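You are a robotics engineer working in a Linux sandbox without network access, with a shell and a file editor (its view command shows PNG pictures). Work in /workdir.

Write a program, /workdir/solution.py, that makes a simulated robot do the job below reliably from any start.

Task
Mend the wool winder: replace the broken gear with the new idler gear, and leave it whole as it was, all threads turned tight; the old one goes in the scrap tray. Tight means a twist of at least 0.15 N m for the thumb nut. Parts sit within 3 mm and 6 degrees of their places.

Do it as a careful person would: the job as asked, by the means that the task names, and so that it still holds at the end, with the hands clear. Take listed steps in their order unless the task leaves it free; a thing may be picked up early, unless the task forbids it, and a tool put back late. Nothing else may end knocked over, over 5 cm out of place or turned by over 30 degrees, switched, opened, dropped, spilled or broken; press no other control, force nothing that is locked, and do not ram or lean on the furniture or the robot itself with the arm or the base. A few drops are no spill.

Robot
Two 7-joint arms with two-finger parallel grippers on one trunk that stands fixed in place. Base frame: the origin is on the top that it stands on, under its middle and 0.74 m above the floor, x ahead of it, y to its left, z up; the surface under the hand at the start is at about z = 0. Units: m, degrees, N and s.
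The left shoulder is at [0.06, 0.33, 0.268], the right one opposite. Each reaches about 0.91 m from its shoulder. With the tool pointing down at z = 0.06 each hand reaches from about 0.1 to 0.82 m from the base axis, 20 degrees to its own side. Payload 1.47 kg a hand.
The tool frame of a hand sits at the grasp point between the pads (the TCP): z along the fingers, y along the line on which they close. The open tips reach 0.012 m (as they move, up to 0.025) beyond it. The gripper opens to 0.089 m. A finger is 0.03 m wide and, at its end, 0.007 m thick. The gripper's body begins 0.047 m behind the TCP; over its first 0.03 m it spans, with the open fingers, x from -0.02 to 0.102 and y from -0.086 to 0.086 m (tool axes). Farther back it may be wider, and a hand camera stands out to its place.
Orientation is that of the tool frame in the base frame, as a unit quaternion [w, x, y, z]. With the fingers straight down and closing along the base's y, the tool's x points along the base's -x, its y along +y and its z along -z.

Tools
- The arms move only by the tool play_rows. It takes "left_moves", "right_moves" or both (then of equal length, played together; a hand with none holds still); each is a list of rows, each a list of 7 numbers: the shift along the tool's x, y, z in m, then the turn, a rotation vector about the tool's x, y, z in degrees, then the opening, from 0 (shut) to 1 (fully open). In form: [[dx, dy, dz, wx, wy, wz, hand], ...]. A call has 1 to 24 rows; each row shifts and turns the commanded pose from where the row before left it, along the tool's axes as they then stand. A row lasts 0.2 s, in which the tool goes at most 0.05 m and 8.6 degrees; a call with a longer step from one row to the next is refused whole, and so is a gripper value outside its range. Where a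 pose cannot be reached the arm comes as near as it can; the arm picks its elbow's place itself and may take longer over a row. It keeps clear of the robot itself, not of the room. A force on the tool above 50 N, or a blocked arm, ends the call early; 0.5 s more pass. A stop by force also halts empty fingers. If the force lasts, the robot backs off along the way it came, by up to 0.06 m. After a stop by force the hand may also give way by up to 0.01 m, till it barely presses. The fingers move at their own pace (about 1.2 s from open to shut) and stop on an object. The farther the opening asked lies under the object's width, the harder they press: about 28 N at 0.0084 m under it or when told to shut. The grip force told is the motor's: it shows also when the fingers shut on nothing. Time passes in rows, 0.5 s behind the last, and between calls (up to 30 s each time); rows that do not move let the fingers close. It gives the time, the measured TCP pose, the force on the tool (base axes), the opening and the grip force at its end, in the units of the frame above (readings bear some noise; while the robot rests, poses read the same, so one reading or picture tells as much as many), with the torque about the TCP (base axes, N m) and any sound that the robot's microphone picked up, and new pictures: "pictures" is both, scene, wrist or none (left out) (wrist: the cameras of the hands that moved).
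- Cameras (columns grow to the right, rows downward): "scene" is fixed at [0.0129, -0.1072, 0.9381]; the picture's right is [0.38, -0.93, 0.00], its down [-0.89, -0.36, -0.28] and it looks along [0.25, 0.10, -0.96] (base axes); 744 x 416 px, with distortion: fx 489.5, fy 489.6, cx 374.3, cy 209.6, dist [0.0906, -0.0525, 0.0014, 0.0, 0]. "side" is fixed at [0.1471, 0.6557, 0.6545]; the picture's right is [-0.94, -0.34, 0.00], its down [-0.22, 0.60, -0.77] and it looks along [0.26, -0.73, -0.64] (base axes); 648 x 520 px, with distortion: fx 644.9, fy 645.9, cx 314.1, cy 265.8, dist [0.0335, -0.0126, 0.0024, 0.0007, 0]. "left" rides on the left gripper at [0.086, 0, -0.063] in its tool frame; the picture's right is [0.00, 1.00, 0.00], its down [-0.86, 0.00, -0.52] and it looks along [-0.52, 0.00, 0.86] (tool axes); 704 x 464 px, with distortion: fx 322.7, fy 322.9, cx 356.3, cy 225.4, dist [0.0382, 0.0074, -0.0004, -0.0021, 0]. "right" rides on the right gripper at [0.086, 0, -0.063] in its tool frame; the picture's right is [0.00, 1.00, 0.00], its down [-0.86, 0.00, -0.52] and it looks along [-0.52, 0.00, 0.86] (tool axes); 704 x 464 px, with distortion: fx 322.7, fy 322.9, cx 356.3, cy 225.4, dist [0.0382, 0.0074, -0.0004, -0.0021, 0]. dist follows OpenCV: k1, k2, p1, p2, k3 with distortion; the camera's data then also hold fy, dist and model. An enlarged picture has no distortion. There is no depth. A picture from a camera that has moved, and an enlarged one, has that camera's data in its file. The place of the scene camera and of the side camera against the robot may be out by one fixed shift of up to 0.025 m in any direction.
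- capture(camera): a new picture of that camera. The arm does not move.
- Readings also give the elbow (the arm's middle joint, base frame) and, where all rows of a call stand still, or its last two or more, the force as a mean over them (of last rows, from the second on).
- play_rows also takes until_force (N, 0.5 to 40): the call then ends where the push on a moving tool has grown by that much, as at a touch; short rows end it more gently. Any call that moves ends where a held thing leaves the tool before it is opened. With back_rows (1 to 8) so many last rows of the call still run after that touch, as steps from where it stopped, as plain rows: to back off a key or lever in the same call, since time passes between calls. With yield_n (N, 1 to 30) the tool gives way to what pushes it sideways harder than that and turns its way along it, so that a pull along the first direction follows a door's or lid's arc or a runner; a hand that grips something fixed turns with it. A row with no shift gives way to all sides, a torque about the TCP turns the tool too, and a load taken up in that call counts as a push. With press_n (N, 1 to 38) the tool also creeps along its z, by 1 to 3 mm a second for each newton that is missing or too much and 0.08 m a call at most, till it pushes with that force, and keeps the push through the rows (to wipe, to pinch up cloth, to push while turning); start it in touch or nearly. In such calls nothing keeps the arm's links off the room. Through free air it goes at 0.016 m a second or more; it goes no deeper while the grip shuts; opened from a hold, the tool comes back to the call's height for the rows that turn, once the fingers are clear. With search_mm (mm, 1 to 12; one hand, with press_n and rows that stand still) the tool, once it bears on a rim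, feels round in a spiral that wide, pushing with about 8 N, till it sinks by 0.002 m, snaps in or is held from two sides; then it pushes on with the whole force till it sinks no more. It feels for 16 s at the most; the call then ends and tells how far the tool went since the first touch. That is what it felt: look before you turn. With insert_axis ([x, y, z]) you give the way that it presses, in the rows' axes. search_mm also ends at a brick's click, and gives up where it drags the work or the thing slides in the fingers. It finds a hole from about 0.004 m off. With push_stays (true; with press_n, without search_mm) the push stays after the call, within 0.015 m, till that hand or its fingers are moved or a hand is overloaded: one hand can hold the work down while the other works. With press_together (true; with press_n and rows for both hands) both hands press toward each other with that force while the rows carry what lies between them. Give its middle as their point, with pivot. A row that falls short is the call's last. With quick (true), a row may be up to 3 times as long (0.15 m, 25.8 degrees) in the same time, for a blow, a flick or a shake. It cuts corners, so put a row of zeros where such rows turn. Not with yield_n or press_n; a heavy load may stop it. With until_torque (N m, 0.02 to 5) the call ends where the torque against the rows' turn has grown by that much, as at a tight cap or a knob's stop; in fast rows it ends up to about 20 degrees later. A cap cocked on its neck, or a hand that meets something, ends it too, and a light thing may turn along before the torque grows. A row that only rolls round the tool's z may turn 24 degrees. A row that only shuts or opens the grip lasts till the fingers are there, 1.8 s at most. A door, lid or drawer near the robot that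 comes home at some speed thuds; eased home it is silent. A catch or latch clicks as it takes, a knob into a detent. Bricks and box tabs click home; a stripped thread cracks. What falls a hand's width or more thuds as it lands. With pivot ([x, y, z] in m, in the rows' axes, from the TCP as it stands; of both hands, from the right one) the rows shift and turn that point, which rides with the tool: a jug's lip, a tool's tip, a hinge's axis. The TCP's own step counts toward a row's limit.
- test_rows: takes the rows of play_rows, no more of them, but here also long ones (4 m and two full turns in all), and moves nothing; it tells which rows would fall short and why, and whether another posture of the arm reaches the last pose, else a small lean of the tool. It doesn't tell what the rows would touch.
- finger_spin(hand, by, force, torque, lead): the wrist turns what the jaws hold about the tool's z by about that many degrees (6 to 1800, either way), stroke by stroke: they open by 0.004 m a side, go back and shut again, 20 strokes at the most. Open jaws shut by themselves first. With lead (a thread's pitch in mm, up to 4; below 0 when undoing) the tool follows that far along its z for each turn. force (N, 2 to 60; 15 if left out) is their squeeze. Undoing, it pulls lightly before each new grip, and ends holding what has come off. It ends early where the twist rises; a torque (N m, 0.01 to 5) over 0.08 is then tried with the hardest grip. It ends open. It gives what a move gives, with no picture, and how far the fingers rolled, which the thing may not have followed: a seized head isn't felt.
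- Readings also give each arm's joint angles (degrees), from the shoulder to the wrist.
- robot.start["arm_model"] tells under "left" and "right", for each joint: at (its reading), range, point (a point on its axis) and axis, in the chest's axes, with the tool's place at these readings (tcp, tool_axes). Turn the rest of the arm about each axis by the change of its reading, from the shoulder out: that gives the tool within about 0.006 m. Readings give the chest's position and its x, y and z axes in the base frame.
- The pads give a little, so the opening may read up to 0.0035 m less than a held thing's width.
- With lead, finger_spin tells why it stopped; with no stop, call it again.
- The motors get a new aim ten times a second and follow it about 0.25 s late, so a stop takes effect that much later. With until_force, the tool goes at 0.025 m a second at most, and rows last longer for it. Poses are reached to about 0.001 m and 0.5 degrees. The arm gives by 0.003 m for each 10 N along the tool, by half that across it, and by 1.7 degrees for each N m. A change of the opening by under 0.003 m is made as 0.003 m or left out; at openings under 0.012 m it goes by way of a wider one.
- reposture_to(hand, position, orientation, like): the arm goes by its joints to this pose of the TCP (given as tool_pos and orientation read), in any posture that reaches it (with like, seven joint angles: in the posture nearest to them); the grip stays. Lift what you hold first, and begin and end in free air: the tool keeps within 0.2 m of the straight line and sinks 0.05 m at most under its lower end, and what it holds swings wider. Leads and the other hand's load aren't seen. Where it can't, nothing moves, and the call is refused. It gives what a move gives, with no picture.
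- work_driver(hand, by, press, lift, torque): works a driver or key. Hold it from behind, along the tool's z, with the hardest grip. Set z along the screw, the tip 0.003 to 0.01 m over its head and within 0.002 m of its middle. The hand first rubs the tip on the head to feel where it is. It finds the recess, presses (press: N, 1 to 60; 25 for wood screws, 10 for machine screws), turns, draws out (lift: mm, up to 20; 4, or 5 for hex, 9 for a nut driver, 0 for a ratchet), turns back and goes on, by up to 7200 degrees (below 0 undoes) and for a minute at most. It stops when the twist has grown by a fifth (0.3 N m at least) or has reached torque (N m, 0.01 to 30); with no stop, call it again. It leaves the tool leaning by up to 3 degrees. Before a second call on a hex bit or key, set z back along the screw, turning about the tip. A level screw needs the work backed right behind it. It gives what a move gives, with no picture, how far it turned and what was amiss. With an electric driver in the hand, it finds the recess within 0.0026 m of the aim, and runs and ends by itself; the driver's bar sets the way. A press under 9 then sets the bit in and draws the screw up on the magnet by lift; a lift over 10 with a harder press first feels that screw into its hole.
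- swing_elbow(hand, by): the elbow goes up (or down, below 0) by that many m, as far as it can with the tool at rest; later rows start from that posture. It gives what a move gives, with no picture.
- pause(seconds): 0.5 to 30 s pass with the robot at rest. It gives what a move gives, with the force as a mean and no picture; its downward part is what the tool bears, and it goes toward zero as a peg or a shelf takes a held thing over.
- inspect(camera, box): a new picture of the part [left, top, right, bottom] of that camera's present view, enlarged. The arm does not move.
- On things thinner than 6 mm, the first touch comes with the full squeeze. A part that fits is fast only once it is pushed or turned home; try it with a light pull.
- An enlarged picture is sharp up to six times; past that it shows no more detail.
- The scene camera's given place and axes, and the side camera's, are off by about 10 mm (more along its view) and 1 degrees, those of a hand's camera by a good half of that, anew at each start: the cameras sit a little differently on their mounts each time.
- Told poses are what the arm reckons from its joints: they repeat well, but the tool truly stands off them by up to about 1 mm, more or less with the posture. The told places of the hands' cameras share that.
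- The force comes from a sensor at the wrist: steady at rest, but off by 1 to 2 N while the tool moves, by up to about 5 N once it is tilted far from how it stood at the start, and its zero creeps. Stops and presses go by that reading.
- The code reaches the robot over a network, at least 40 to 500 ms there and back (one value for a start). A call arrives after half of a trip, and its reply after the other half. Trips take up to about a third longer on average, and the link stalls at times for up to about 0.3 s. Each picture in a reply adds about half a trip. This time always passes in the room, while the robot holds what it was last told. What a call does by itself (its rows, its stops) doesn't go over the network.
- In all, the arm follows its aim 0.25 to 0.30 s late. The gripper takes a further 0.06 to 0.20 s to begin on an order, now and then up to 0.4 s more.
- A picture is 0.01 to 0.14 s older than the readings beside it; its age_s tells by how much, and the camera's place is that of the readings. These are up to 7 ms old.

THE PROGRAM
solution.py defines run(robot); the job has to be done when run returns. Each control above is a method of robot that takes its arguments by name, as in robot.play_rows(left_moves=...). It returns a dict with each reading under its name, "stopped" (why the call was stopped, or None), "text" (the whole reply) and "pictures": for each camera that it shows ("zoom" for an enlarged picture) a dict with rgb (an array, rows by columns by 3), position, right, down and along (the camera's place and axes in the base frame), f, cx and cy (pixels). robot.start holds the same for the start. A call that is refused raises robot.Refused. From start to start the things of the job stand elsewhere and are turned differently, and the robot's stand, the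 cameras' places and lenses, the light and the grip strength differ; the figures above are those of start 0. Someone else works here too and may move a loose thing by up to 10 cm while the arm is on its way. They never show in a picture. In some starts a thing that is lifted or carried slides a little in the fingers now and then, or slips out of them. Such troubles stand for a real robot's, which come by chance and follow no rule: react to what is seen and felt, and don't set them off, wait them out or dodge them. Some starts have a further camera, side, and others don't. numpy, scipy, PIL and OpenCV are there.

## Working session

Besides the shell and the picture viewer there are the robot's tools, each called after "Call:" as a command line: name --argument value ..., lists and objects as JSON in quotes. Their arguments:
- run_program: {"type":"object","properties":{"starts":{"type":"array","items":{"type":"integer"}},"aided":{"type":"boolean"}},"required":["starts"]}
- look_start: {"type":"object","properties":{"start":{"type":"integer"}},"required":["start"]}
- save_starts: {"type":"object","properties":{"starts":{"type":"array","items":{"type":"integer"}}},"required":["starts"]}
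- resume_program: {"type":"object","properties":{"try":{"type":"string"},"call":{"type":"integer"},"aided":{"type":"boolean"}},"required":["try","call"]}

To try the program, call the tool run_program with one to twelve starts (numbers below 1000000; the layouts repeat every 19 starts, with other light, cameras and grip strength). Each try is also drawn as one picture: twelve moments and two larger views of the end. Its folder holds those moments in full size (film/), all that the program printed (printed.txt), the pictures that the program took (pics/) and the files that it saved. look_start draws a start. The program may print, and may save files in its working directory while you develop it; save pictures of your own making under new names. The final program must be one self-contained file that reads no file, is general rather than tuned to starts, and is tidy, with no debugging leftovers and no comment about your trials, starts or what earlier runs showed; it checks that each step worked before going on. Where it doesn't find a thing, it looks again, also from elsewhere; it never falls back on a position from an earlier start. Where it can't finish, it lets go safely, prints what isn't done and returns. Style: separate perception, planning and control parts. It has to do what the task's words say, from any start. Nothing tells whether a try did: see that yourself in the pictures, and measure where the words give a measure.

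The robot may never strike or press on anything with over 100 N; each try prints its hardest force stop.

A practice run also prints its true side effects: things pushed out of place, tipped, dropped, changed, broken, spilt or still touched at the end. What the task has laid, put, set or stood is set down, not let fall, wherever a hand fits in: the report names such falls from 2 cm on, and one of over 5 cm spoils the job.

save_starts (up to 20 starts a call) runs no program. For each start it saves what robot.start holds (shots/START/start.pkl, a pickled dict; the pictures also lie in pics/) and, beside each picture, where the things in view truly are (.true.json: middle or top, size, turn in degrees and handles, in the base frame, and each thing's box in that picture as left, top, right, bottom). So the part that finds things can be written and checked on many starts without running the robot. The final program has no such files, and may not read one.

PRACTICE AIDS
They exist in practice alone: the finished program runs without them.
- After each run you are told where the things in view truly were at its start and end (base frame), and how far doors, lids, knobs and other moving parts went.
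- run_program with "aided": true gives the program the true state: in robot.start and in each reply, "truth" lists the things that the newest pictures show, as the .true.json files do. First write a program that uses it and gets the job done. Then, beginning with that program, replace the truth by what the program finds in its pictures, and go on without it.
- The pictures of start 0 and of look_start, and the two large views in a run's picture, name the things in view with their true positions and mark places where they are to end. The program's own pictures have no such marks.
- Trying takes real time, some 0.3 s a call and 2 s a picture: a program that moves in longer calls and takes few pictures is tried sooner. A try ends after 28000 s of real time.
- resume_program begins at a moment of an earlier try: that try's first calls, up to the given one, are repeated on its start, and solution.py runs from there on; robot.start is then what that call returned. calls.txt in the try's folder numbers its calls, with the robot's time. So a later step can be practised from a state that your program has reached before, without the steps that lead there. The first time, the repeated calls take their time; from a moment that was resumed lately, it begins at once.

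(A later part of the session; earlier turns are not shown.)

```bash
cd /workdir; cat dev/p8_crew.py
```

```text
# ======================================================================================
# Control: the two hands as a crew that travels over the bench and looks for things
# ======================================================================================

LOOKOUTS = [(0.25, 0.0), (0.2, 0.18), (0.24, -0.28), (0.42, 0.14), (0.4, -0.2), (0.14, 0.08), (0.14, -0.12),
            (0.3, 0.34), (0.3, -0.42)]
HOVER = 0.06


class Crew:
    """The right hand works on the winder; the left one fetches what the right one can't reach."""

    def __init__(self, robot, bench):
        self.link, self.bench = Link(robot), bench
        self.worker, self.helper = self.hands = Hand(self.link, 'right'), Hand(self.link, 'left')
        self.uncharted = []                            # wide views that aren't in the chart yet
        self.wrists = cycle((100, -60, 20))

    # ---- getting about

    def travel(self, hand, goal, *beyond):
        """Take the hand to the goal if it can get there, and on through the poses beyond; tell whether it went."""
        for route in plan_routes(self.bench, hand, goal)[:3]:
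            if hand.reaches(*route, *beyond):
                hand.go(*route, leeway=0.009)
                hand.raise_elbow()
                return True
        return False

    def park(self, hand):
        if distance(hand.tool[:3, 3], hand.rest[:3, 3]) > 0.02 and not self.travel(hand, hand.rest):
            hand.reposture(hand.rest)

    def approach(self, choices, hover, what, but=None):
        """Bring a hand to a hover over the best of the choices that it can reach; gives that choice."""
        missed = []
        for choice in rank(self.bench, choices, but):
            hand = choice.hand
            if sum(other.hand is hand for other in missed) < 10 and not any(alike(choice, other) for other in missed):
                self.park(self.helper if hand is self.worker else self.worker)
                if not hand.load:
                    hand.opening = choice.opening
                if self.travel(hand, (raised if hand.load else backed)(choice.pose, hover), choice.pose):
                    return choice
                missed.append(choice)
        for hand in {choice.hand for choice in missed}:
            hand.reposture(hand.rest)
        raise OutOfReach(f'no hand can get at {what}')

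    def overlook(self, place, wrist, hands):
        """A wide view from high over the place, and the hand that took it."""
        point = np.array([*place, 0.0])
        choices = [Choice(hand, hand.viewpoint(point, hand.facing(point, wrist + off), pitch, 0.46), FULL_OPENING,
                          abs(off) / 40 + abs(pitch - 22) / 10 + 3 * (hand is self.helper))
                   for hand, off, pitch in product(hands, range(-160, 161, 40), (22, 8, 36))]
        hand = self.approach(choices, 0, 'the lookout').hand
        self.uncharted.append(hand.look())
        return hand, self.uncharted[-1]

    # ---- the first look round

    def survey(self):
        """Find the winder, the tray and the new gear, and chart the rest."""
        self.helper.reposture(self.helper.rest)
        self.worker.reposture(pointing_down((0.33, -0.1, CLEAR_HEIGHT), -30))
        self._find_winder()
        self.calibrate(self.worker)
        wanted = [self.bench.tray, self.bench.parts[-1]]
        for place in LOOKOUTS[1:3]:
            hand, view = self.overlook(place, 100, [self.worker])
            for thing in wanted:
                if thing.pose is None:
                    self.spot(hand, thing, view, place, 0.3)
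        for thing in wanted:
            if thing.pose is None:
                self.find(thing)
        self.update_chart()

    def _find_winder(self):
        winder, wrist = self.bench.winder, next(self.wrists)
        for place in LOOKOUTS[:5]:
            _, view = self.overlook(place, wrist, [self.worker])
            T = recognise(view, winder, Search(view, winder, []).candidates(place, 0.3, 3), [], UNCALIBRATED, FAR)
            if T is not None:
                winder.pose = upright(*flat(T), 0, heading(T))
                return
        raise Setback("the winder isn't in sight")

    def calibrate(self, hand):
        """Learn the true place of the hand's camera from views of the winder from all sides."""
        winder, views = self.bench.winder, []
        middle = carry(winder.pose, (0, 0, 0.04))
        for wrist in (125, 35, -50, -125):
            choices = [Choice(hand, hand.viewpoint(middle, hand.facing(middle, wrist + off), pitch, 0.4 + pitch / 700),
                              FULL_OPENING, abs(off) / 10 + pitch / 3)
                       for off, pitch in product((0, 20, -20), (0, 10, 20, 30))]
            self.approach(choices, 0, 'a view of the winder')
            views.append(hand.look())
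        T = fit_mount(views, winder, self.bench.things(but=winder))
        if T is None:
            raise Setback(f"the {hand.side} camera's views of the winder don't agree")
        hand.calibrated = True
        if hand is self.worker:
            winder.pose = T
            self.uncharted += views

    def update_chart(self):
        self.bench.chart(self.uncharted)
        self.uncharted = []

    # ---- finding one thing

    def identify(self, hand, thing, guess):
        """Look closely whether the thing lies near that pose, a part any way up; its pose, or None."""
        bench, others = self.bench, self.bench.bodies(but=thing)
        least = FAIR_MATCH if bench.was_bare(guess) else thing.likeness
        view = hand.look(surroundings(thing, guess, 0.03))
        if thing not in bench.parts:
            return recognise(view, thing, [guess], others, ON_TOP, FAR[2:], least=least)
        tumbles = Search(view, thing, bench.things(but=thing)).tumbles(carry(guess, thing.shape.middle)[:2])
        guesses = [slid(T, view.eye, z) for T in tumbles for z in bench.levels(thing, T)]
        T = recognise(view, thing, guesses, others, LOOSE, FAR[3:] + NEAR[3:], least=least)
        return None if T is None else bench.settled(thing, T, view.eye)

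    def spot(self, hand, thing, view, place, span):
        """Search the view for the thing, within the span round the place; tell whether it is found."""
        guesses = Search(view, thing, self.bench.things(but=thing)).candidates(place, span, 6)
        for guess in sorted(guesses, key=self.bench.was_bare, reverse=True)[:3]:
            thing.pose = self.identify(hand, thing, guess)
            if thing.pose is not None:
                return True
        return False

    def find(self, thing):
        """Look for a lost thing, first where it was last seen, then all over the bench."""
        near = LOOKOUTS[0] if thing.last_seen is None else thing.last_seen
        for place in [near, near] + sorted(LOOKOUTS, key=lambda place: distance(place, near)):
            try:
                hand, view = self.overlook(place, next(self.wrists), self.hands)
            except OutOfReach:
                continue
            if not hand.calibrated:
                self.calibrate(hand)
                hand, view = self.overlook(place, 100, [hand])
            if self.spot(hand, thing, view, place, 0.25):
                return
        raise Setback(f"the {thing.name} isn't in sight")

    def locate(self, thing):
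        if thing.pose is None:
            self.find(thing)
            self.update_chart()

    def confirm(self, hand, thing, T):
        """Measure a loose thing from close by, or search round about; tell whether it lies at T as thought."""
        thing.pose, thing.last_seen = None, flat(T)
        view = hand.look(surroundings(thing, T, 0.012))
        standing = lean(T) < 0.01 and not self.bench.on_shaft(thing, T)
        seen = recognise(view, thing, [T], self.bench.bodies(), RESTING if standing else LOOSE, FAR[2:3] + NEAR)
        if seen is None:
            self.spot(hand, thing, hand.look(), flat(T), 0.13)
        elif standing and abs(seen[2, 3] - T[2, 3]) < 0.004:
            thing.pose = levelled(slid(seen, view.eye, T[2, 3] - seen[2, 3]))
        else:
            thing.pose = self.bench.settled(thing, seen, view.eye)
        return thing.pose is not None and thing.lies_at(T)

    # ---- looking at the work in hand

    def _view_of_seat(self, part):
        seat = self.bench.winder.pose @ part.seat
        return self.worker.look(np.vstack([surroundings(part, seat, 0.01), carry(seat, ring(0.062, 0, 8))]))

    def sight_winder(self, part):
        """The winder's pose as the working hand sees it from where it is, over the part's seat."""
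        winder = self.bench.winder
        fit = fit_shape([self._view_of_seat(part)], winder.shape, winder.pose, STANDING_FAST, NEAR[1:])
        if fit.score < FAIR_MATCH:
            raise Setback("the winder doesn't look as it should")
        return fit.pose

    def sight_load(self, hand):
        """Measure how the held part sits in the fingers, in which it may have slid."""
        part, tool = hand.load, hand.tool
        T = tool @ hand.hold
        view = hand.look(surroundings(part, T, 0.01), at_load=True)
        guesses = [raised(T, -slide * MM) for slide in (0, 4, -4, 8, 12, 16)]
        guesses += [nudged(guesses[1], [0, 0, 0, *(tool[:3, 1] * angle)]) for angle in (10, -10)]
        T = recognise(view, part, guesses, [], IN_FINGERS, axes=tool[:3, :3])
        if T is None:
            raise Setback(f"the {part.name} doesn't show in the fingers")
        hand.hold = inverse(tool) @ T

    def shows_seated(self, part, seat):
        """Whether the part, just let go, is seen on its seat, and turned as it should be."""
        T = part.pose = recognise(self._view_of_seat(part), part, [seat], self.bench.bodies(), ON_SEAT, NEAR[1:])
        return T is not None and distance(T[:3, 3], seat[:3, 3]) < 0.003 and (part.period < 360 or swing(T, seat) < 4)
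```

```bash
cd /workdir; cat dev/p9_job.py
```

```text
# ======================================================================================
# Control: clicking parts on, and turning the thumb nut
# ======================================================================================

STROKE = 90.0               # degrees that the nut is turned between two grips
LEAD = 0.00025              # how far it moves along its thread in a stroke
THREAD = 0.0064             # how far it stands above its seat when the thread begins to take
TIGHT = 0.22                # N m


def ease_on(hand, height):
    """Lower the held part over its shaft, till the tool is at about that height.

    If it catches, a gear is turned to and fro until its teeth mesh, and other parts feel round for the shaft."""
    part = hand.load
    leeway = 0.004 if part.fixing else 0.002
    hand.play(hand.rows_by(UP * (height + 0.016 - hand.tool[2, 3]), 0.004), until_force=3.5)
    gap = hand.feel_down(height)
    for angle in (4, -8, 12, -16) if part.shape is IDLER else (None,):
        if gap < leeway:
            break
        if angle:
            hand.play(hand.rows_by(UP * (height + 0.014 - hand.tool[2, 3])) + hand.rows_rolling(angle) + hand.still(1))
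        else:
            hand.play(hand.still(), press_n=5, search_mm=3)
        gap = hand.feel_down(height)
    if not -0.004 < gap < leeway:
        raise Setback(f'the {part.name} stops {gap / MM:.0f} mm above its seat')


def click_on(hand):
    """Push the held part straight down until it snaps on."""
    for _ in range(12):
        hand.play(hand.rows_by(hand.wrench[:3] / STIFFNESS * [1, 1, 0] - UP * 0.0016) + hand.still(2))
        snapped = hand.link.heard('snap')
        if snapped or hand.wrench[2] > 34:
            break
    hand.relax()
    if not snapped:
        raise Setback(f"the {hand.load.name} didn't click on")


class NutRunner:
    """Turns the thumb nut in strokes that are short enough for the fingers to stay clear of the shafts."""

    def __init__(self, hand, nut, seat):
        self.hand, self.grip, self.width = hand, seat @ usual_grip(nut), nut.pinches[0].width

    def _reach_back(self, height, way):
        """Open the fingers and turn back for a stroke that way (1 tightens); gives the rows to the nut's height."""
        hand, start = self.hand, raised(self.grip, height) @ turn('z', -way * STROKE / 2)
        back = wrap(twist(hand.tool) - twist(start))
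        hand.play(hand.rows_opening(self.width + 0.01) + hand.rows_rolling(back) + hand.still(1))
        return hand.rows_to(start)

    def _stroke(self, way, pace=23):
        return self.hand.rows_opening(self.width - SQUEEZE) + self.hand.rows_rolling(way * STROKE, pace)

    def _two_strokes(self, height, way):
        hand = self.hand
        hand.play(self._reach_back(height, way) + self._stroke(way) + hand.rows_opening(self.width + 0.01)
                  + hand.rows_rolling(-way * STROKE) + self._stroke(way) + hand.still(1))
        if hand.width < self.width - 0.005:
            raise Setback("the fingers didn't close on the thumb nut")
        self.grip[:2, 3] += (hand.wrench[:3] / STIFFNESS)[:2]

    def _comes_up(self):
        """Try the nut with a light pull."""
        height = self.hand.tool[2, 3]
        free = self.hand.lift(0.005, force=5, step=0.001)
        if not free:
            self.hand.play(self.hand.rows_by(UP * (height - self.hand.tool[2, 3])))
        return free

    def undo(self, height):
        """Turn the nut back from that height over its seat, until it lifts off its thread in the fingers."""
        for turned in np.arange(0, 1.6 * THREAD, 2 * LEAD):
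            self._two_strokes(min(height + turned + LEAD, THREAD), -1)
            if self._comes_up():
                return
        raise Setback("the thumb nut doesn't come off")

    def start(self):
        """Start the held nut, which rests on its stud, on the thread."""
        hand = self.hand
        axis = hand.tool @ hand.hold
        hand.play(hand.rows_to(raised(axis, -0.001) @ turn('z', -STROKE / 2) @ inverse(hand.hold)))
        if self._comes_up():
            raise Setback("the thumb nut's thread doesn't take")
        hand.forget_load()

    def run_down(self):
        """Run the nut down, briskly until its last turn, then with care until it meets the plate, and tighten it."""
        hand = self.hand
        for height in np.arange(THREAD - LEAD, 6 * LEAD, -2 * LEAD):
            self._two_strokes(height, 1)
        for height in np.arange(4, -12, -1) * LEAD:
            hand.play(self._reach_back(max(height, 0), 1))
            if hand.play(self._stroke(1, pace=5.7), until_torque=0.08) and self._tighten():
                return
        raise Setback("the thumb nut doesn't get tight")

    def _tighten(self):
        """Turn on in small steps till the wrist feels the twist asked and some to spare; tell whether it does."""
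        hand, peak = self.hand, 0.0
        for _ in range(3):
            hand.play(self._reach_back(0, 1))
            hand.tare()
            hand.set_opening(self.width - SQUEEZE)
            for _ in range(10):
                hand.play(hand.rows_rolling(6, 2))
                peak = max(peak, hand.wrench[5])
                if peak >= TIGHT:
                    return True
            if peak < 0.08:
                break
        return peak > 0.18


# ======================================================================================
# The job
# ======================================================================================

SHAFT_TOPS = 0.076          # the height at which a part's underside is clear of the shafts
TRIES = 7


class Job:
    def __init__(self, robot):
        self.bench = Bench()
        self.crew = Crew(robot, self.bench)

    def steps(self):
        cone, crank, nut, plate, broken, new = self.bench.parts
        return ([('look over the bench', self.crew.survey)]
                + [(f'take off the {part.name}', partial(self.lay_aside, part)) for part in (cone, crank, nut, plate)]
                + [('put the broken gear in the scrap tray', partial(self.scrap, broken))]
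                + [(f'fit the {part.name}', partial(self.fit, part)) for part in (new, plate, nut, crank, cone)]
                + [('see that the broken gear is still in the tray', partial(self.check_scrap, broken)),
                   ('take the hands away', self.withdraw)])

    def attempt(self, step):
        """Do a step, trying again after setbacks, every other time with a new grasp; tell whether it got done."""
        for count in range(TRIES):
            try:
                if count:
                    self.back_off(empty_handed=count % 2 == 0)
                step()
                return True
            except (Setback, ValueError, cv2.error) as setback:
                print(f'Setback: {setback}.')
        return False

    def back_off(self, empty_handed):
        """Get the hands up and away from the work; a part that doesn't come along is left where it is."""
        for hand in self.crew.hands:
            if hand.tool[2, 3] < 0.16 and not (hand.load and hand.lift(0.04, force=8)):
                hand.let_go()
            if hand.load and empty_handed:
                self.set_down(hand)

    def withdraw(self):
        for hand in self.crew.hands:
            self.crew.park(hand)

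    def give_up(self):
        """Put down what is held, if need be on the spot, and take the hands away."""
        if not self.attempt(partial(self.back_off, empty_handed=True)):
            for hand in self.crew.hands:
                if hand.load:
                    height = hand.tool[2, 3] - hand.load.shape.bottom(hand.tool @ hand.hold)
                    self.attempt(partial(self.lower, hand, height, leeway=np.inf))
        self.attempt(self.withdraw)

    # ---- taking hold

    def take(self, part):
        """Get the part into a hand, from wherever it is; gives that hand."""
        for hand in self.crew.hands:
            if hand.load is part:
                return hand
        if not part.seated:
            self.crew.locate(part)
        return self.take_off(part) if part.seated or self.bench.on_shaft(part, part.pose) else self.pick_up(part)

    def come_down(self, hand, tool):
        """Lower the open fingers from a hover round what they are to take."""
        hand.go(backed(tool, hand.tool[2, 3] - tool[2, 3] - 0.01), tool, step=0.005, until_force=4)

    def take_off(self, part):
        """Take a part off its shaft, and lift it clear."""
        bench, hand = self.bench, self.crew.worker
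        pinch, grip = part.pinches[0], usual_grip(part)
        seat = bench.winder.pose @ part.seat
        T = seat if part.seated else min(part.twins(part.pose), key=partial(swing, seat))
        self.crew.approach([Choice(hand, T @ grip, pinch.width + SPARE_OPENING)], HOVER, f'the {part.name}', but=part)
        if part.seated:
            T = seat = self.crew.sight_winder(part) @ part.seat
        elif self.crew.confirm(hand, part, T):
            T = min(part.twins(part.pose), key=partial(swing, seat))
        else:
            raise Setback(f'the {part.name} has moved')
        self.come_down(hand, T @ grip)
        bench.note(part, seated=False)
        if part.fixing == 'thread':
            height = T[2, 3] - seat[2, 3]
            NutRunner(hand, part, raised(T, -height)).undo(height)
            T = hand.tool @ inverse(grip)
        hand.close_on(part, pinch, T)
        if not hand.lift(max(0.02, SHAFT_TOPS - T[2, 3]), force=38 if part.fixing == 'click' else 15, step=0.004):
            raise Setback(f"the {part.name} doesn't come off")
        return hand

    def pick_up(self, part, make_room=True):
        """Take a loose part with the hand that is best placed for it; another part that hems it in is moved first."""
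        crew = self.crew
        for _ in range(5):
            crew.locate(part)
            choices, T = grasp_choices(crew.hands, part), part.pose
            try:
                hand, tool, _, _, grasp = crew.approach(choices, HOVER, f'the {part.name}', but=part)
            except OutOfReach:
                if not (make_room and self.bench.neighbours(part)):
                    part.lose()
                    raise
                self.set_down(self.pick_up(self.bench.neighbours(part)[0], make_room=False))
                continue
            if not hand.calibrated:
                crew.calibrate(hand)
            elif crew.confirm(hand, part, T):
                break
        else:
            raise Setback(f"the {part.name} doesn't stay in one place")
        T, grip = part.pose, inverse(T) @ tool
        tool = tool_for(part, T, grasp)
        part.snags.append(hand.tool[:3, 1])
        self.come_down(hand, T @ grip if tool is None else tool)
        part.snags.clear()
        if not crew.confirm(hand, part, T):
            raise Setback(f'the {part.name} was moved')
        T = part.pose
        part.lose()
        hand.close_on(part, grasp.pinch, T)
        if not hand.lift(0.015, force=15):
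            raise Setback(f'the {part.name} is caught')
        return hand

    # ---- putting down

    def lower(self, hand, height, leeway=0.012):
        """Lower the held part until it touches, as it should with the tool at about that height, and let go."""
        part = hand.load
        hand.play(hand.rows_by(UP * (height + 0.012 - hand.tool[2, 3]), 0.005), until_force=4)
        if not -0.012 < hand.feel_down(height, beyond=0.014) < leeway:
            raise Setback(f"the {part.name} didn't meet the surface where it should")
        hand.let_go()

    def set_down(self, hand):
        """Put the held part on a free spot of the bench, and look how it lies there."""
        part = hand.load
        tool = self.crew.approach(spot_choices(self.bench, hand, self.crew.worker), 0.04, 'a free spot').pose
        self.lower(hand, tool[2, 3] - min(0.0, part.shape.bottom(tool @ hand.hold)))
        T = tool @ hand.hold
        self.crew.confirm(hand, part, raised(T, -part.shape.bottom(T)))

    def lay_aside(self, part):
        self.set_down(self.take(part))
        self.crew.locate(part)

    def scrap(self, gear):
        if not self.is_scrapped(gear):
            self.put_in_tray(self.take_upright(gear))
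            if not self.is_scrapped(gear):
                raise Setback("the broken gear isn't seen in the tray")

    def is_scrapped(self, gear):
        if gear.seated or any(hand.load for hand in self.crew.hands):
            return False
        self.crew.locate(self.bench.tray)
        self.crew.locate(gear)
        return self.bench.in_tray(gear)

    def check_scrap(self, gear):
        if self.bench.in_tray(gear):
            hand, _ = self.crew.overlook(flat(self.bench.tray.pose), 100, [self.crew.worker])
            for thing in (self.bench.tray, gear):
                self.crew.confirm(hand, thing, thing.pose)
        self.scrap(gear)

    def put_in_tray(self, hand):
        crew, tray, gear = self.crew, self.bench.tray, hand.load
        crew.locate(tray)
        T = tray.pose
        tool = crew.approach(tray_choices(self.bench, hand), HOVER, 'the scrap tray').pose
        if not crew.confirm(hand, tray, T):
            raise Setback('the scrap tray was moved')
        tool = shifted(tool, tray.pose[:3, 3] - T[:3, 3])
        hand.go(raised(tool, HOVER - 0.01))
        self.lower(hand, tool[2, 3], leeway=0.008)
        crew.confirm(hand, tray, tray.pose)
        crew.confirm(hand, gear, upright(*flat(tool @ hand.hold), TRAY_FLOOR, heading(tool @ hand.hold)))

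    # ---- building the winder up again

    def take_upright(self, part):
        """Get the part into the working hand, under it and the right way up, by way of the bench if need be."""
        for _ in range(5):
            hand = self.take(part)
            if hand is self.crew.worker and slant(inverse(hand.hold)) < 12:
                return hand
            self.set_down(hand)
        raise Setback(f"the {part.name} can't be stood up")

    def fit(self, part):
        bench, crew = self.bench, self.crew
        hand = self.take_upright(part)
        hover = max(0.03, SHAFT_TOPS - part.seat[2, 3])
        place = crew.approach(seat_choices(bench, hand), hover, f"the {part.name}'s seat").detail
        crew.sight_load(hand)
        winder = crew.sight_winder(part)
        tool = winder @ place @ inverse(hand.hold)
        hand.go(raised(tool, hover - 0.003))
        hand.tare()
        ease_on(hand, tool[2, 3] + {'thread': THREAD, 'click': 0.001, None: 0.0}[part.fixing])
        if part.fixing == 'click':
            click_on(hand)
        elif part.fixing == 'thread':
            runner = NutRunner(hand, part, winder @ part.seat)
            runner.start()
            runner.run_down()
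        hand.let_go()
        if not crew.shows_seated(part, winder @ place):
            raise Setback(f"the {part.name} isn't seen on its seat")
        bench.note(part, seated=True)


def run(robot):
    job = Job(robot)
    steps = job.steps()
    for done, (_, step) in enumerate(steps):
        if not job.attempt(step):
            job.give_up()
            print('Not done: ' + '; '.join(name for name, _ in steps[done:]) + '.')
            return
    print('The winder is mended, and the broken gear is in the scrap tray.')
```

```bash
cd /workdir; cat dev/p6_plan.py
```

```text
# ======================================================================================
# Perception: what stands where on the bench
# ======================================================================================

CHART = Grid((-0.15, -0.75), (0.85, 0.75), 0.003)
TALL = 0.28                 # the height that is assumed wherever the bench hasn't been seen


def paint(heights, bodies):
    """Raise the chart's heights to the tops of the bodies, each a shape and its pose."""
    layer = np.zeros(CHART.shape, np.float32)
    corners = [carry(T, piece.corners) for shape, T in bodies for piece in shape.pieces]
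    for points in sorted(corners, key=lambda points: points[:, 2].max()):
        CHART.fill(layer, points, float(points[:, 2].max()))
    return np.maximum(heights, layer)


def carve(heights, view, winder):
    """Lower the chart's heights to where the view sees bare bench, or the winder's dark base, past each spot."""
    base = view.covered([(BASE.pieces, winder, 0.003)]) & ~view.tints['pale']
    bare = ((view.tints['bench'] | base) & ~view.covered(view.blockers)).astype(np.uint8)
    bare = cv2.erode(cv2.medianBlur(bare, 3), disc(1)).astype(np.float32)
    for z in np.arange(0, TALL, 0.02):
        plan = CHART.points(z)
        rays = plan - view.eye
        cells = (heights > z) & (np.hypot(rays[..., 0], rays[..., 1]) < -rays[..., 2] * 0.85)
        pixels = np.full(CHART.shape + (2,), -9.0)
        pixels[cells] = view.project(plan[cells])
        heights[sample(bare, pixels, cv2.BORDER_CONSTANT) > 0.5] = z


def headroom(heights, points):
    """How far the points could sink before one meets the bench or something on it."""
    return float((points[:, 2] - heights[CHART.index(points)]).min())


class Bench:
    """What is known of the winder, its parts, the tray and the clutter around them."""

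    def __init__(self):
        self.winder = Thing('winder', FRAME, 'any', 360)
        self.tray = Thing('scrap tray', TRAY, 'pale', 90)
        self.parts = make_parts()
        for part in self.parts[:-1]:
            self.note(part, seated=True)
        self.clutter = np.full(CHART.shape, TALL, np.float32)

    def note(self, part, seated):
        """Record that the part has come onto its seat, or off it."""
        part.seated, part.pose = seated, None
        if self.winder.pose is not None:
            part.last_seen = flat(self.winder.pose @ part.seat)
        fitted = [part for part in self.parts if part.seated]
        red = [Placed(part.tinted, part.seat) for part in fitted if part.tint == 'red']
        self.winder.shape = winder_with(fitted)
        self.winder.tint, self.winder.tinted = ('red', Shape(*red)) if red else ('any', self.winder.shape)

    def chart(self, views):
        """Chart the clutter: whatever the views show that is neither bare bench nor a known thing."""
        explained = (self.clutter >= TALL) & (cv2.dilate(paint(0, self.bodies()), disc(4)) > 0)
        for view in views:
            carve(self.clutter, view, self.winder.pose)
        self.clutter *= cv2.morphologyEx(((self.clutter > 0) & ~explained).astype(np.uint8), cv2.MORPH_OPEN, disc(1))

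    def things(self, but=None):
        return [thing for thing in [self.winder, self.tray] + self.parts if thing.pose is not None and thing is not but]

    def bodies(self, but=None):
        return [(TRUNK, np.eye(4))] + [(thing.shape, thing.pose) for thing in self.things(but)]

    def heights(self, margin=0.0, but=None):
        """The height of what stands within the margin of each cell."""
        return cv2.dilate(paint(self.clutter, self.bodies(but)), disc(margin / CHART.cell))

    def was_bare(self, T):
        """Whether the spot was seen free of clutter."""
        return self.clutter[CHART.index(T[:3, 3])] == 0

    def supports(self, part):
        """The heights of the known things on which the part could lie."""
        return paint(0, [(thing.shape, thing.pose) for thing in self.things(but=part)])

    def levels(self, part, T):
        """The heights at which a part that is seen at T may truly lie."""
        tops = cv2.dilate(self.supports(part), disc(8))
        return np.arange(0, min(tops[CHART.index(carry(T, part.shape.middle))], 0.06) + 0.008, 0.016)

    def settled(self, part, T, eye):
        """A pose as seen from the eye, corrected so that the part rests on what is under it."""
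        alone = not self.heights(0.006, but=part)[CHART.index(carry(T, part.shape.skin))].any()
        T = levelled(T) if lean(T) < (20 if alone else 6) else T
        if self.on_shaft(part, T):
            return T
        skin = carry(T, part.shape.skin)
        tops = cv2.erode(self.supports(part), disc(2))[CHART.index(skin)]
        gap = (skin[:, 2] - tops * (tops < skin[:, 2] + 0.015)).min()
        return slid(T, eye, -gap) if gap < 0.02 else T

    def on_shaft(self, thing, T):
        if thing not in self.parts:
            return False
        off = inverse(self.winder.pose @ thing.seat) @ T
        return np.linalg.norm(flat(off)) < 0.005 and lean(off) < 12 and off[2, 3] > -0.008

    def neighbours(self, part):
        """The other loose parts close by, the nearest first."""
        def apart(other):
            return distance(carry(other.pose, other.shape.middle)[:2], carry(part.pose, part.shape.middle)[:2])

        loose = [other for other in self.things(but=part) if other in self.parts and not self.in_tray(other)]
        return sorted((other for other in loose if apart(other) < 0.1), key=apart)

    def in_tray(self, part):
        if part.pose is None or self.tray.pose is None:
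            return False
        middle = carry(inverse(self.tray.pose) @ part.pose, part.shape.middle)
        return np.abs(middle[:2]).max() < 0.03 and middle[2] < 0.018


# ======================================================================================
# Planning: grasps, places to put things, and routes
# ======================================================================================

Choice = namedtuple('Choice', 'hand pose opening penalty detail', defaults=(0.0, None))    # one pose for one tool
Grasp = namedtuple('Grasp', 'pinch side pitch', defaults=(-1, 0))

SPARE_OPENING = 0.016       # how much wider than a part the fingers are as they come down on it,
RELEASE = 0.009             # and as they let it go
TIP_GAP = 0.0015            # how far fingertips stay above what a part lies on
PAD_HALF_WIDTH = 0.016
MARGIN_COSTS = ((0.018, 0), (0.012, 1), (0.006, 2), (0.003, 3), (0, 7))     # the less room, the worse


def tool_for(part, T, grasp):
    """The tool's pose for the grasp of the part at T, its fingertips no lower than the part; None if there is none."""
    pinch, side, pitch = grasp
    centre = T @ pinch.frame
    across = side * centre[:3, 1]
    if abs(across[2]) > 0.45:
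        return None
    if abs(across[2]) < 0.12 and lean(T) > 0.01:
        across = unit(across * [1, 1, 0])
    down = unit(across * across[2] - UP)
    axes = pose(centre[:3, 3], np.column_stack([np.cross(across, down), across, down])) @ turn('y', pitch)
    tips = axes @ pose((0, 0, pinch.depth))
    slope = tips[2, 0]
    sunk = (part.shape.bottom(T) + TIP_GAP - tips[2, 3]
            + PAD_HALF_WIDTH * abs(slope) + (pinch.width / 2 + SPARE_OPENING) * abs(across[2]))
    aside = np.clip(sunk / max(abs(slope), 1e-6), 0, 0.01) * np.sign(slope) * (pitch != 0)
    back = max(0.0, sunk - aside * slope) / -tips[2, 2]
    return tips @ pose((aside, 0, -back - fingertip(pinch.width))) if back < 0.8 * pinch.depth else None


def usual_grip(part):
    return tool_for(part, np.eye(4), Grasp(part.pinches[0]))


def best_rest(part, pinch, hold):
    """How a part that is held so is best put on a level top: the cost, and its pose over the origin as it is let go.

    It may be let go leaning, as far as it rights itself. If it can't be stood up at once, it is put on its side."""
    stances = [(turn(pinch.frame[:3, 1], share * part.steady), abs(share)) for share in (0, 0.5, -0.5, 1, -1)]
    stances += [(turn('y', angle) @ inverse(pinch.frame), None) for angle in (90, 180, 270)]
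    best = np.inf, None
    for stance, risk in stances:
        stance = part.shape.grounded(stance)
        tool = stance @ inverse(hold)
        if slant(tool) < 66:
            drop = max(0.0, TIP_GAP - fingers(pinch.width).bottom(tool), 0.013 - HOUSING.bottom(tool))
            cost = (lean(stance) / 5 if risk is None else 1.5 * risk) + drop / 0.003 + slant(tool) / 30
            if drop < 0.015 and cost < best[0]:
                best = cost, raised(stance, drop)
    return best


def ways_to_take(part, T):
    """The grasps of a part at T, each with its cost and tool pose. The cheapest let it be fitted at once."""
    ways = []
    for pinch, side, pitch in product(part.pinches, (-1, 1), (0, 15, -15, 28, -28, 38, -38, 48, -48, 58, -58)):
        grasp = Grasp(pinch, side, pitch)
        tool = tool_for(part, T, grasp)
        if tool is not None and HOUSING.bottom(tool) > 0.012:
            cost = best_rest(part, pinch, inverse(tool) @ T)[0] + slant(tool) / 30 + 2 * (slant(tool) > 12)
            if part.period == 360:
                cost += 2 * (pinch is not part.pinches[0]) + (side > 0)
            ways.append((cost, tool, grasp))
    return sorted(ways, key=lambda way: way[0])


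def grasp_choices(hands, part):
    """The ways to pick the loose part up, the first hand being preferred."""
    choices = []
    for cost, tool, grasp in ways_to_take(part, part.pose):
        cost += 8 * sum(abs(snag @ tool[:3, 1]) > 0.75 for snag in part.snags)
        choices += [Choice(hand, tool, grasp.pinch.width + SPARE_OPENING, cost + 3 * order, grasp)
                    for order, hand in enumerate(hands)]
    return choices


def spot_choices(bench, hand, worker):
    """The ways to put the held part down clear of everything and of the work to come, handy for the worker."""
    part = hand.load
    _, rest = best_rest(part, hand.pinch, hand.hold)
    if rest is None:
        return []
    sites = [carry(bench.winder.pose, (x * MM, 0, 0))[:2] for x in (SPINDLE_X, 0, DRIVE_X, 100)]
    sites += [flat(thing.pose) for thing in bench.things(but=bench.winder)]
    plan = CHART.points(0.0)
    from_work = np.min([np.linalg.norm(plan[..., :2] - site, axis=2) for site in sites], axis=0)
    from_any, from_tall = (ndimage.distance_transform_edt(bench.heights() <= z) * CHART.cell for z in (0, 0.14))
    room = np.minimum(from_any, from_work - (0.11 if part.shape.corners[:, 2].max() > 0.05 else 0.05))
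    places = plan[::4, ::4][room[::4, ::4] > 0.015]
    effort = np.array([distance(place[:2], flat(bench.winder.pose)) / 0.1 + worker.strain_over(place[:2])
                       + (hand is not worker) * min(hand.strain_over(place[:2]), 5) for place in places])
    effort += np.maximum(0, 0.17 - from_tall[CHART.index(places)]) / 0.04
    bearings = np.degrees(np.arctan2(*(places - worker.shoulder).T[1::-1]))
    lying = lean(rest) > 45
    next_ways = ways_to_take(part, rest if lying else part.shape.grounded(levelled(rest)))[:12]
    choices = []
    for yaw in range(0, 360, 45):
        spin = twist(hand.tool) - twist(rest @ inverse(hand.hold)) + yaw
        stance = turn('z', spin) @ rest
        spare = room[CHART.index(places[:, None] + carry(stance, part.shape.skin[::7]))].min(axis=1)
        later = np.min([cost + (wrap(twist(tool) + spin - bearings - 180) / 130) ** 4 for cost, tool, _ in next_ways],
                       axis=0, initial=50)
        cost = effort + later + abs(wrap(yaw)) / 180 - np.minimum(spare, 0.13 if lying else 0.045) / 0.012
        cost[spare < 0.008] = np.inf
        choices += [Choice(hand, shifted(stance, places[i]) @ inverse(hand.hold), hand.pinch.width + RELEASE, cost[i])
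                    for i in np.argsort(cost)[:120]]
    return choices


def tray_choices(bench, hand):
    """The ways to put the held gear in the tray: flat, or aslant if the tray is too near to the shoulder for that."""
    tray = bench.tray.pose
    hinge = np.cross(UP, unit([*(flat(tray) - hand.shoulder[:2]), 0]))
    choices = []
    for angle, yaw in product((0, 8, 15, 22), range(0, 360, 15)):
        gear = shifted(hand.load.shape.grounded(turn(hinge, angle) @ turn('z', yaw)), [*flat(tray), TRAY_FLOOR])
        choices.append(Choice(hand, gear @ inverse(hand.hold), hand.pinch.width + RELEASE, angle / 5))
    return choices


def seat_choices(bench, hand):
    """The ways to put the held part on its seat; the camera is best over the crank's end of the winder."""
    winder = bench.winder.pose
    choices = []
    for seat in hand.load.twins(hand.load.seat):
        tool = winder @ seat @ inverse(hand.hold)
        askew = abs(wrap(twist(tool) - heading(winder) - 180))
        choices.append(Choice(hand, tool, hand.pinch.width + RELEASE, askew / 3, seat))
    return choices


@cache
def gripper_skin(opening):
    return np.vstack([fingers(opening).skin, HOUSING.skin])


def rank(bench, choices, but=None):
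    """Those of the choices that leave the gripper room, the best first."""
    charts = [(bench.heights(margin, but), cost) for margin, cost in MARGIN_COSTS]
    ranked = []
    for choice in choices:
        cost = choice.penalty + choice.hand.strain(choice.pose)
        if cost < np.inf and HOUSING.bottom(choice.pose) > 0.012:
            points = carry(choice.pose, gripper_skin(round(choice.opening, 3)))
            ranked.append((cost + next((c for heights, c in charts if headroom(heights, points) > 0), np.inf), choice))
    return [choice for cost, choice in sorted(ranked, key=lambda pair: pair[0]) if cost < np.inf]


def alike(a, b):
    return a.hand is b.hand and distance(a.pose[:3, 3], b.pose[:3, 3]) < 0.04 and swing(a.pose, b.pose) < 14


def plan_routes(bench, hand, goal):
    """Ways to the goal, the lowest first. Each lists its corners: straight up, across on the level, straight down."""
    start = hand.tool
    skin = gripper_skin(round(max(hand.width, hand.opening), 3))
    if hand.load:
        skin = np.vstack([skin, carry(hand.hold, hand.load.shape.skin)])
    heights = bench.heights(margin=0.009)
    level = max(start[2, 3], goal[2, 3])
    first, last = (raised(T, level - T[2, 3]) for T in (start, goal))
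    across = np.cross(UP, unit(last[:3, 3] - first[:3, 3]))
    halfway = hand.trail(first, last, count=2)[0]
    detours = [[], [pose(first[:3, 3], last[:3, :3])], [pose(last[:3, 3], first[:3, :3])]]
    detours += [[shifted(halfway, across * side)] for side in (0.08, -0.08, 0.16, -0.16)]
    routes = []
    for detour in detours:
        corners = [first] + detour + [last]
        legs = list(zip(corners, corners[1:]))
        poses = [T for a, b in legs for T in hand.trail(a, b, step=0.01, sweep=5)]
        rise = max(0.0, 0.008 - min(headroom(heights, carry(T, skin)) for T in poses))
        cost = rise + 0.2 * sum(distance(flat(a), flat(b)) for a, b in legs) + 0.005 * len(detour)
        if level + rise < 0.5 and all(abs(hand.wrist_turn(T)) < 172 for T in detour):
            routes.append((cost, [raised(T, rise) for T in corners] + [goal]))
    return [route for _, route in sorted(routes, key=lambda pair: pair[0])]
```

```bash
cd /workdir; cat dev/p7_control.py
```

```text
# ======================================================================================
# Control: one hand's moves, its touch and its camera
# ======================================================================================

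class Setback(Exception):
    """A step didn't work out; it may be tried again."""


class OutOfReach(Setback):
    """No hand can get to any of the poses that would do."""


class Link:
    """The robot, and its newest readings."""

    def __init__(self, robot):
        self.robot, self.reply = robot, robot.start

    def ask(self, control, **arguments):
        try:
            return getattr(self.robot, control)(**arguments)
        except self.robot.Refused as refusal:
            raise Setback(f'the robot refused {control}: {refusal}') from None

    def act(self, control, **arguments):
        self.reply = self.ask(control, **arguments)
        return self.reply

    def heard(self, sound):
        return any('heard' in line and sound in line for line in self.reply['text'].splitlines())


MOST_ROWS, STEP, SWEEP = 24, 0.04, 8.4                 # rows in a call; shift and turn in a row
WRIST_RANGE = 160
CLEAR_HEIGHT = 0.40
SQUEEZE = 0.010                                        # how far under a thing's width the fingers are told to go
STIFFNESS = np.array([6700.0, 6700.0, 3300.0])         # of the arm, in N/m


class Hand:
    def __init__(self, link, side):
        self.link, self.side = link, side
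        self.outward = 1 if side == 'left' else -1
        start = link.robot.start
        self.shoulder = np.add(start['arm_model'][side]['point'][1], start['chest position'])
        self.mount = Mount()
        self.lens = View(start['pictures'][side], self.mount)
        self.camera = inverse(self.tool) @ self.lens.told
        self.calibrated = False
        self.opening = self.width
        self.zero = np.zeros(6)
        self.load = None                               # the part in the fingers,
        self.pinch = None                              # where they have it,
        self.hold = None                               # and its pose in the tool's frame
        self.held_width = None

    # ---- readings

    def read(self, name):
        return self.link.reply[f'{self.side}_{name}']

    @property
    def tool(self):
        w, x, y, z = self.read('orientation')
        return pose(self.read('tool_pos'), Rotation.from_quat([x, y, z, w]).as_matrix())

    @property
    def width(self):
        return self.read('grip_width')

    @property
    def wrench(self):
        """Force and torque on the tool since it was last tared."""
        return np.concatenate([self.read('ft_force'), self.read('torque')]) - self.zero

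    def tare(self):
        self.zero = self.zero + self.wrench

    # ---- reach

    def _wrist(self, T):
        return T[:3, 3] - 0.15 * T[:3, 2] - self.shoulder

    def _bearing(self, T):
        x, y, _ = self._wrist(T)
        return np.degrees(np.arctan2(y, x))

    def wrist_turn(self, T):
        """About how far the last joint stands from the middle of its range at that pose."""
        return wrap(twist(T) - self._bearing(T) - 180)

    def strain(self, T):
        """How awkward the pose is for the arm: 0 at ease, without end if out of the question."""
        arm = self._wrist(T)[:2]
        span, wrist = np.hypot(*arm), abs(self.wrist_turn(T))
        if wrist > WRIST_RANGE or not 0.17 < span < 0.68:
            return np.inf
        from_trunk = np.hypot(*(self.shoulder[:2] + arm * np.clip(-self.shoulder[:2] @ arm / span ** 2, 0, 1)))
        gripper = np.array([self.shoulder[:2] + arm, flat(T @ self.camera)])
        from_other_arm = np.hypot(*(gripper - self.shoulder[:2] * [1, -1]).T).min()
        return ((wrist / WRIST_RANGE) ** 4 + max(0, 0.27 - span, span - 0.58) / 0.04
                + max(0, 0.12 - from_trunk) / 0.006 + max(0, 0.23 - from_other_arm) / 0.015)

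    def facing(self, point, wrist):
        """The tool's yaw over the point with the last joint about so far from the middle of its range."""
        return -self.outward * wrist - self.wrist_turn(pointing_down(point, 0))

    def strain_over(self, place):
        point = (*place, 0.0)
        return self.strain(pointing_down(point, self.facing(point, 90)))

    def reaches(self, *goals):
        """Whether the arm can go through these poses."""
        legs = list(zip((self.tool,) + goals, goals))
        stride = max(1.0, sum(len(self.trail(a, b)) for a, b in legs) / (MOST_ROWS - len(legs)))
        poses = [self.tool] + [T for a, b in legs for T in self.trail(a, b, STEP * stride, SWEEP * stride)]
        reply = self.link.ask('test_rows', **{f'{self.side}_moves': self.rows_along(poses)})
        return 'every row is in reach' in reply['text']

    # ---- rows

    def trail(self, start, goal, step=STEP, sweep=SWEEP, count=None):
        """Evenly spaced poses after start up to goal; the wrist turns the way that its range allows."""
        spin = self.wrist_turn(goal) - self.wrist_turn(start) + wrap(self._bearing(goal) - self._bearing(start))
        if abs(wrap(spin)) < 25:
            spin = wrap(spin)
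        rest = difference(start, pose(goal[:3, 3], (turn('z', -spin) @ goal)[:3, :3]))
        count = count or int(np.ceil(max(np.linalg.norm(rest[:3]) / step,
                                         (abs(spin) + np.linalg.norm(rest[3:])) / sweep, 1)))
        return [nudged(nudged(start, rest * share), [0, 0, 0, 0, 0, spin * share])
                for share in np.arange(1, count + 1) / count]

    def row(self, step=(0,) * 6):
        return [float(v) for v in step] + [float(np.clip(self.opening / FULL_OPENING, 0, 1))]

    def still(self, count=2):
        return [self.row()] * count

    def rows_along(self, poses):
        return [self.row(difference(np.eye(4), inverse(a) @ b)) for a, b in zip(poses, poses[1:])]

    def rows_to(self, *goals, step=STEP):
        """Rows from the measured pose through the goals, with a halt at each."""
        rows, here = [], self.tool
        for goal in goals:
            change = difference(here, goal)
            if goal is goals[-1] or np.linalg.norm(change[:3]) > 0.002 or np.linalg.norm(change[3:]) > 1:
                rows += self.rows_along([here] + self.trail(here, goal, step)) + self.still(1)
                here = goal
        return rows

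    def rows_by(self, shift, step=STEP):
        """Rows that shift the commanded pose, in base axes."""
        count = max(1, int(np.ceil(np.linalg.norm(shift) / step)))
        return [self.row([*(self.tool[:3, :3].T @ shift / count), 0, 0, 0]) for _ in range(count)]

    def rows_rolling(self, degrees, step=23):
        count = max(1, int(np.ceil(abs(degrees) / step)))
        return [self.row([0, 0, 0, 0, 0, degrees / count])] * count

    def rows_opening(self, opening):
        self.opening = min(opening, FULL_OPENING)
        return self.still(1)

    # ---- moves

    def play(self, rows, **options):
        """Play the rows as far as the arm reaches; tell whether something stopped them. A lost load is a setback."""
        for first in range(0, len(rows), MOST_ROWS):
            reply = self.link.act('play_rows', **{f'{self.side}_moves': rows[first:first + MOST_ROWS]}, **options)
            if self.load:
                self._check_load()
            if reply['stopped'] or 'out of reach' in reply['text']:
                break
        return bool(reply['stopped'])

    def _check_load(self):
        """The opening tells whether the part is still there, and how far a tapered one has slid."""
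        narrowed = self.held_width - self.width
        if narrowed > 0.005:
            raise Setback(f'the {self.forget_load().name} slipped out of the fingers')
        if self.pinch.taper and abs(narrowed) > 0.0005:
            self.hold = self.hold @ pose(-self.pinch.frame[:3, 2] * narrowed / self.pinch.taper)
            self.held_width = self.width

    def go(self, *goals, step=STEP, leeway=0.004, **options):
        """Move through free air to the last of the goals."""
        if self.play(self.rows_to(*goals, step=step), **options):
            raise Setback(f'the {self.side} hand was stopped: {self.link.reply["stopped"]}')
        miss = difference(self.tool, goals[-1])
        if np.linalg.norm(miss[:3]) > leeway or np.linalg.norm(miss[3:]) > 3:
            raise Setback(f'the {self.side} hand fell short of its goal')

    def lift(self, height, force, step=0.005):
        """Rise by that height unless something resists with that force; tell whether the way was free."""
        return not self.play(self.rows_by(UP * height, step) + self.still(1), until_force=force)

    def feel_down(self, height, beyond=0.005):
        """Sink until the tool meets something, or so far beyond the height; gives how far above that it ends."""
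        for _ in range(3):
            self.play(self.rows_by(UP * (height - beyond - self.tool[2, 3]), 0.0012), until_force=3.5)
            if self.tool[2, 3] < height + 0.002:
                break
        return self.tool[2, 3] - height

    def relax(self):
        """Move until the tool bears next to no force."""
        for _ in range(4):
            give = self.wrench[:3] / STIFFNESS
            if np.linalg.norm(give) < 0.0008:
                break
            self.play(self.rows_by(give) + self.still())

    def reposture(self, goal):
        """Rise, and go to a high pose with the elbow up and the wrist unwound."""
        self.play(self.rows_by(UP * max(0.0, CLEAR_HEIGHT - self.tool[2, 3])))
        x, y, z, w = Rotation.from_matrix(goal[:3, :3]).as_quat()
        like = [-self.outward * self._bearing(goal), -25, 0, 115, 0, 95, self.outward * self.wrist_turn(goal)]
        self.link.act('reposture_to', hand=self.side, position=goal[:3, 3].tolist(), orientation=[w, x, y, z],
                      like=like)

    def raise_elbow(self):
        """Bring the elbow back up, if it has drifted to a side."""
        elbow, wrist = self.read('elbow') - self.shoulder, self._wrist(self.tool)
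        if abs(np.cross(UP, unit(wrist * [1, 1, 0])) @ elbow) > 0.07:
            self.link.act('swing_elbow', hand=self.side, by=0.1)

    @property
    def rest(self):
        return pointing_down((0.27, 0.52 * self.outward, CLEAR_HEIGHT), 180)

    # ---- the fingers

    def set_opening(self, opening):
        self.play(self.rows_opening(opening))

    def close_on(self, part, pinch, T):
        """Shut the fingers on the part, which lies at T; they bring it to their middle."""
        self.set_opening(pinch.width - 2 * SQUEEZE)
        if not -0.005 < self.width - pinch.width < 0.003:
            raise Setback(f"the fingers didn't close on the {part.name}")
        self.load, self.pinch, self.held_width = part, pinch, self.width
        self.hold = inverse(self.tool) @ T
        self.hold[1, 3] -= (self.hold @ pinch.frame)[1, 3]

    def forget_load(self):
        part, self.load = self.load, None
        part.last_seen = flat(self.tool @ self.hold)
        return part

    def let_go(self):
        """Open the fingers and draw them up."""
        if self.load:
            self.forget_load()
        if self.opening < self.width - 0.002:
            self.play(self.rows_opening(self.width + RELEASE) + self.still(1))
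        away = difference(self.tool, backed(self.tool, 0.06))[:3]
        if self.play(self.rows_by(away, 0.005) + self.still(1), until_force=6):
            raise Setback(f'the {self.side} hand is caught')

    # ---- the camera

    def viewpoint(self, point, yaw, pitch, distance):
        """The tool pose from which the camera looks at the point."""
        T = pointing_down((0, 0, 0), yaw, pitch)
        camera = T @ self.camera
        return shifted(T, point - distance * camera[:3, 2] - camera[:3, 3])

    def look(self, points=None, at_load=False):
        """A new view, enlarged to the points if any are given."""
        if points is None:
            picture = self.link.ask('capture', camera=self.side)['pictures'][self.side]
        else:
            self.lens.told = self.tool @ self.camera
            size = self.lens.size
            pixels = np.clip(self.lens.project(points), 0, size)
            half = size * np.clip((np.ptp(pixels, axis=0) / size).max() * 1.15, 1 / 6, 1) / 2
            middle = np.clip((pixels.min(axis=0) + pixels.max(axis=0)) / 2, half, size - half)
            corners = [int(round(v)) for v in (*(middle - half), *(middle + half))]
            picture = self.link.ask('inspect', camera=self.side, box=corners)['pictures']['zoom']
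        blockers = [(fingers(round(self.width, 3)).pieces, self.tool, 0.0 if at_load else 0.001)]
        if self.load and not at_load:
            blockers.append((self.load.shape.pieces, self.tool @ self.hold, 0.004))
        return View(picture, self.mount, blockers)
```

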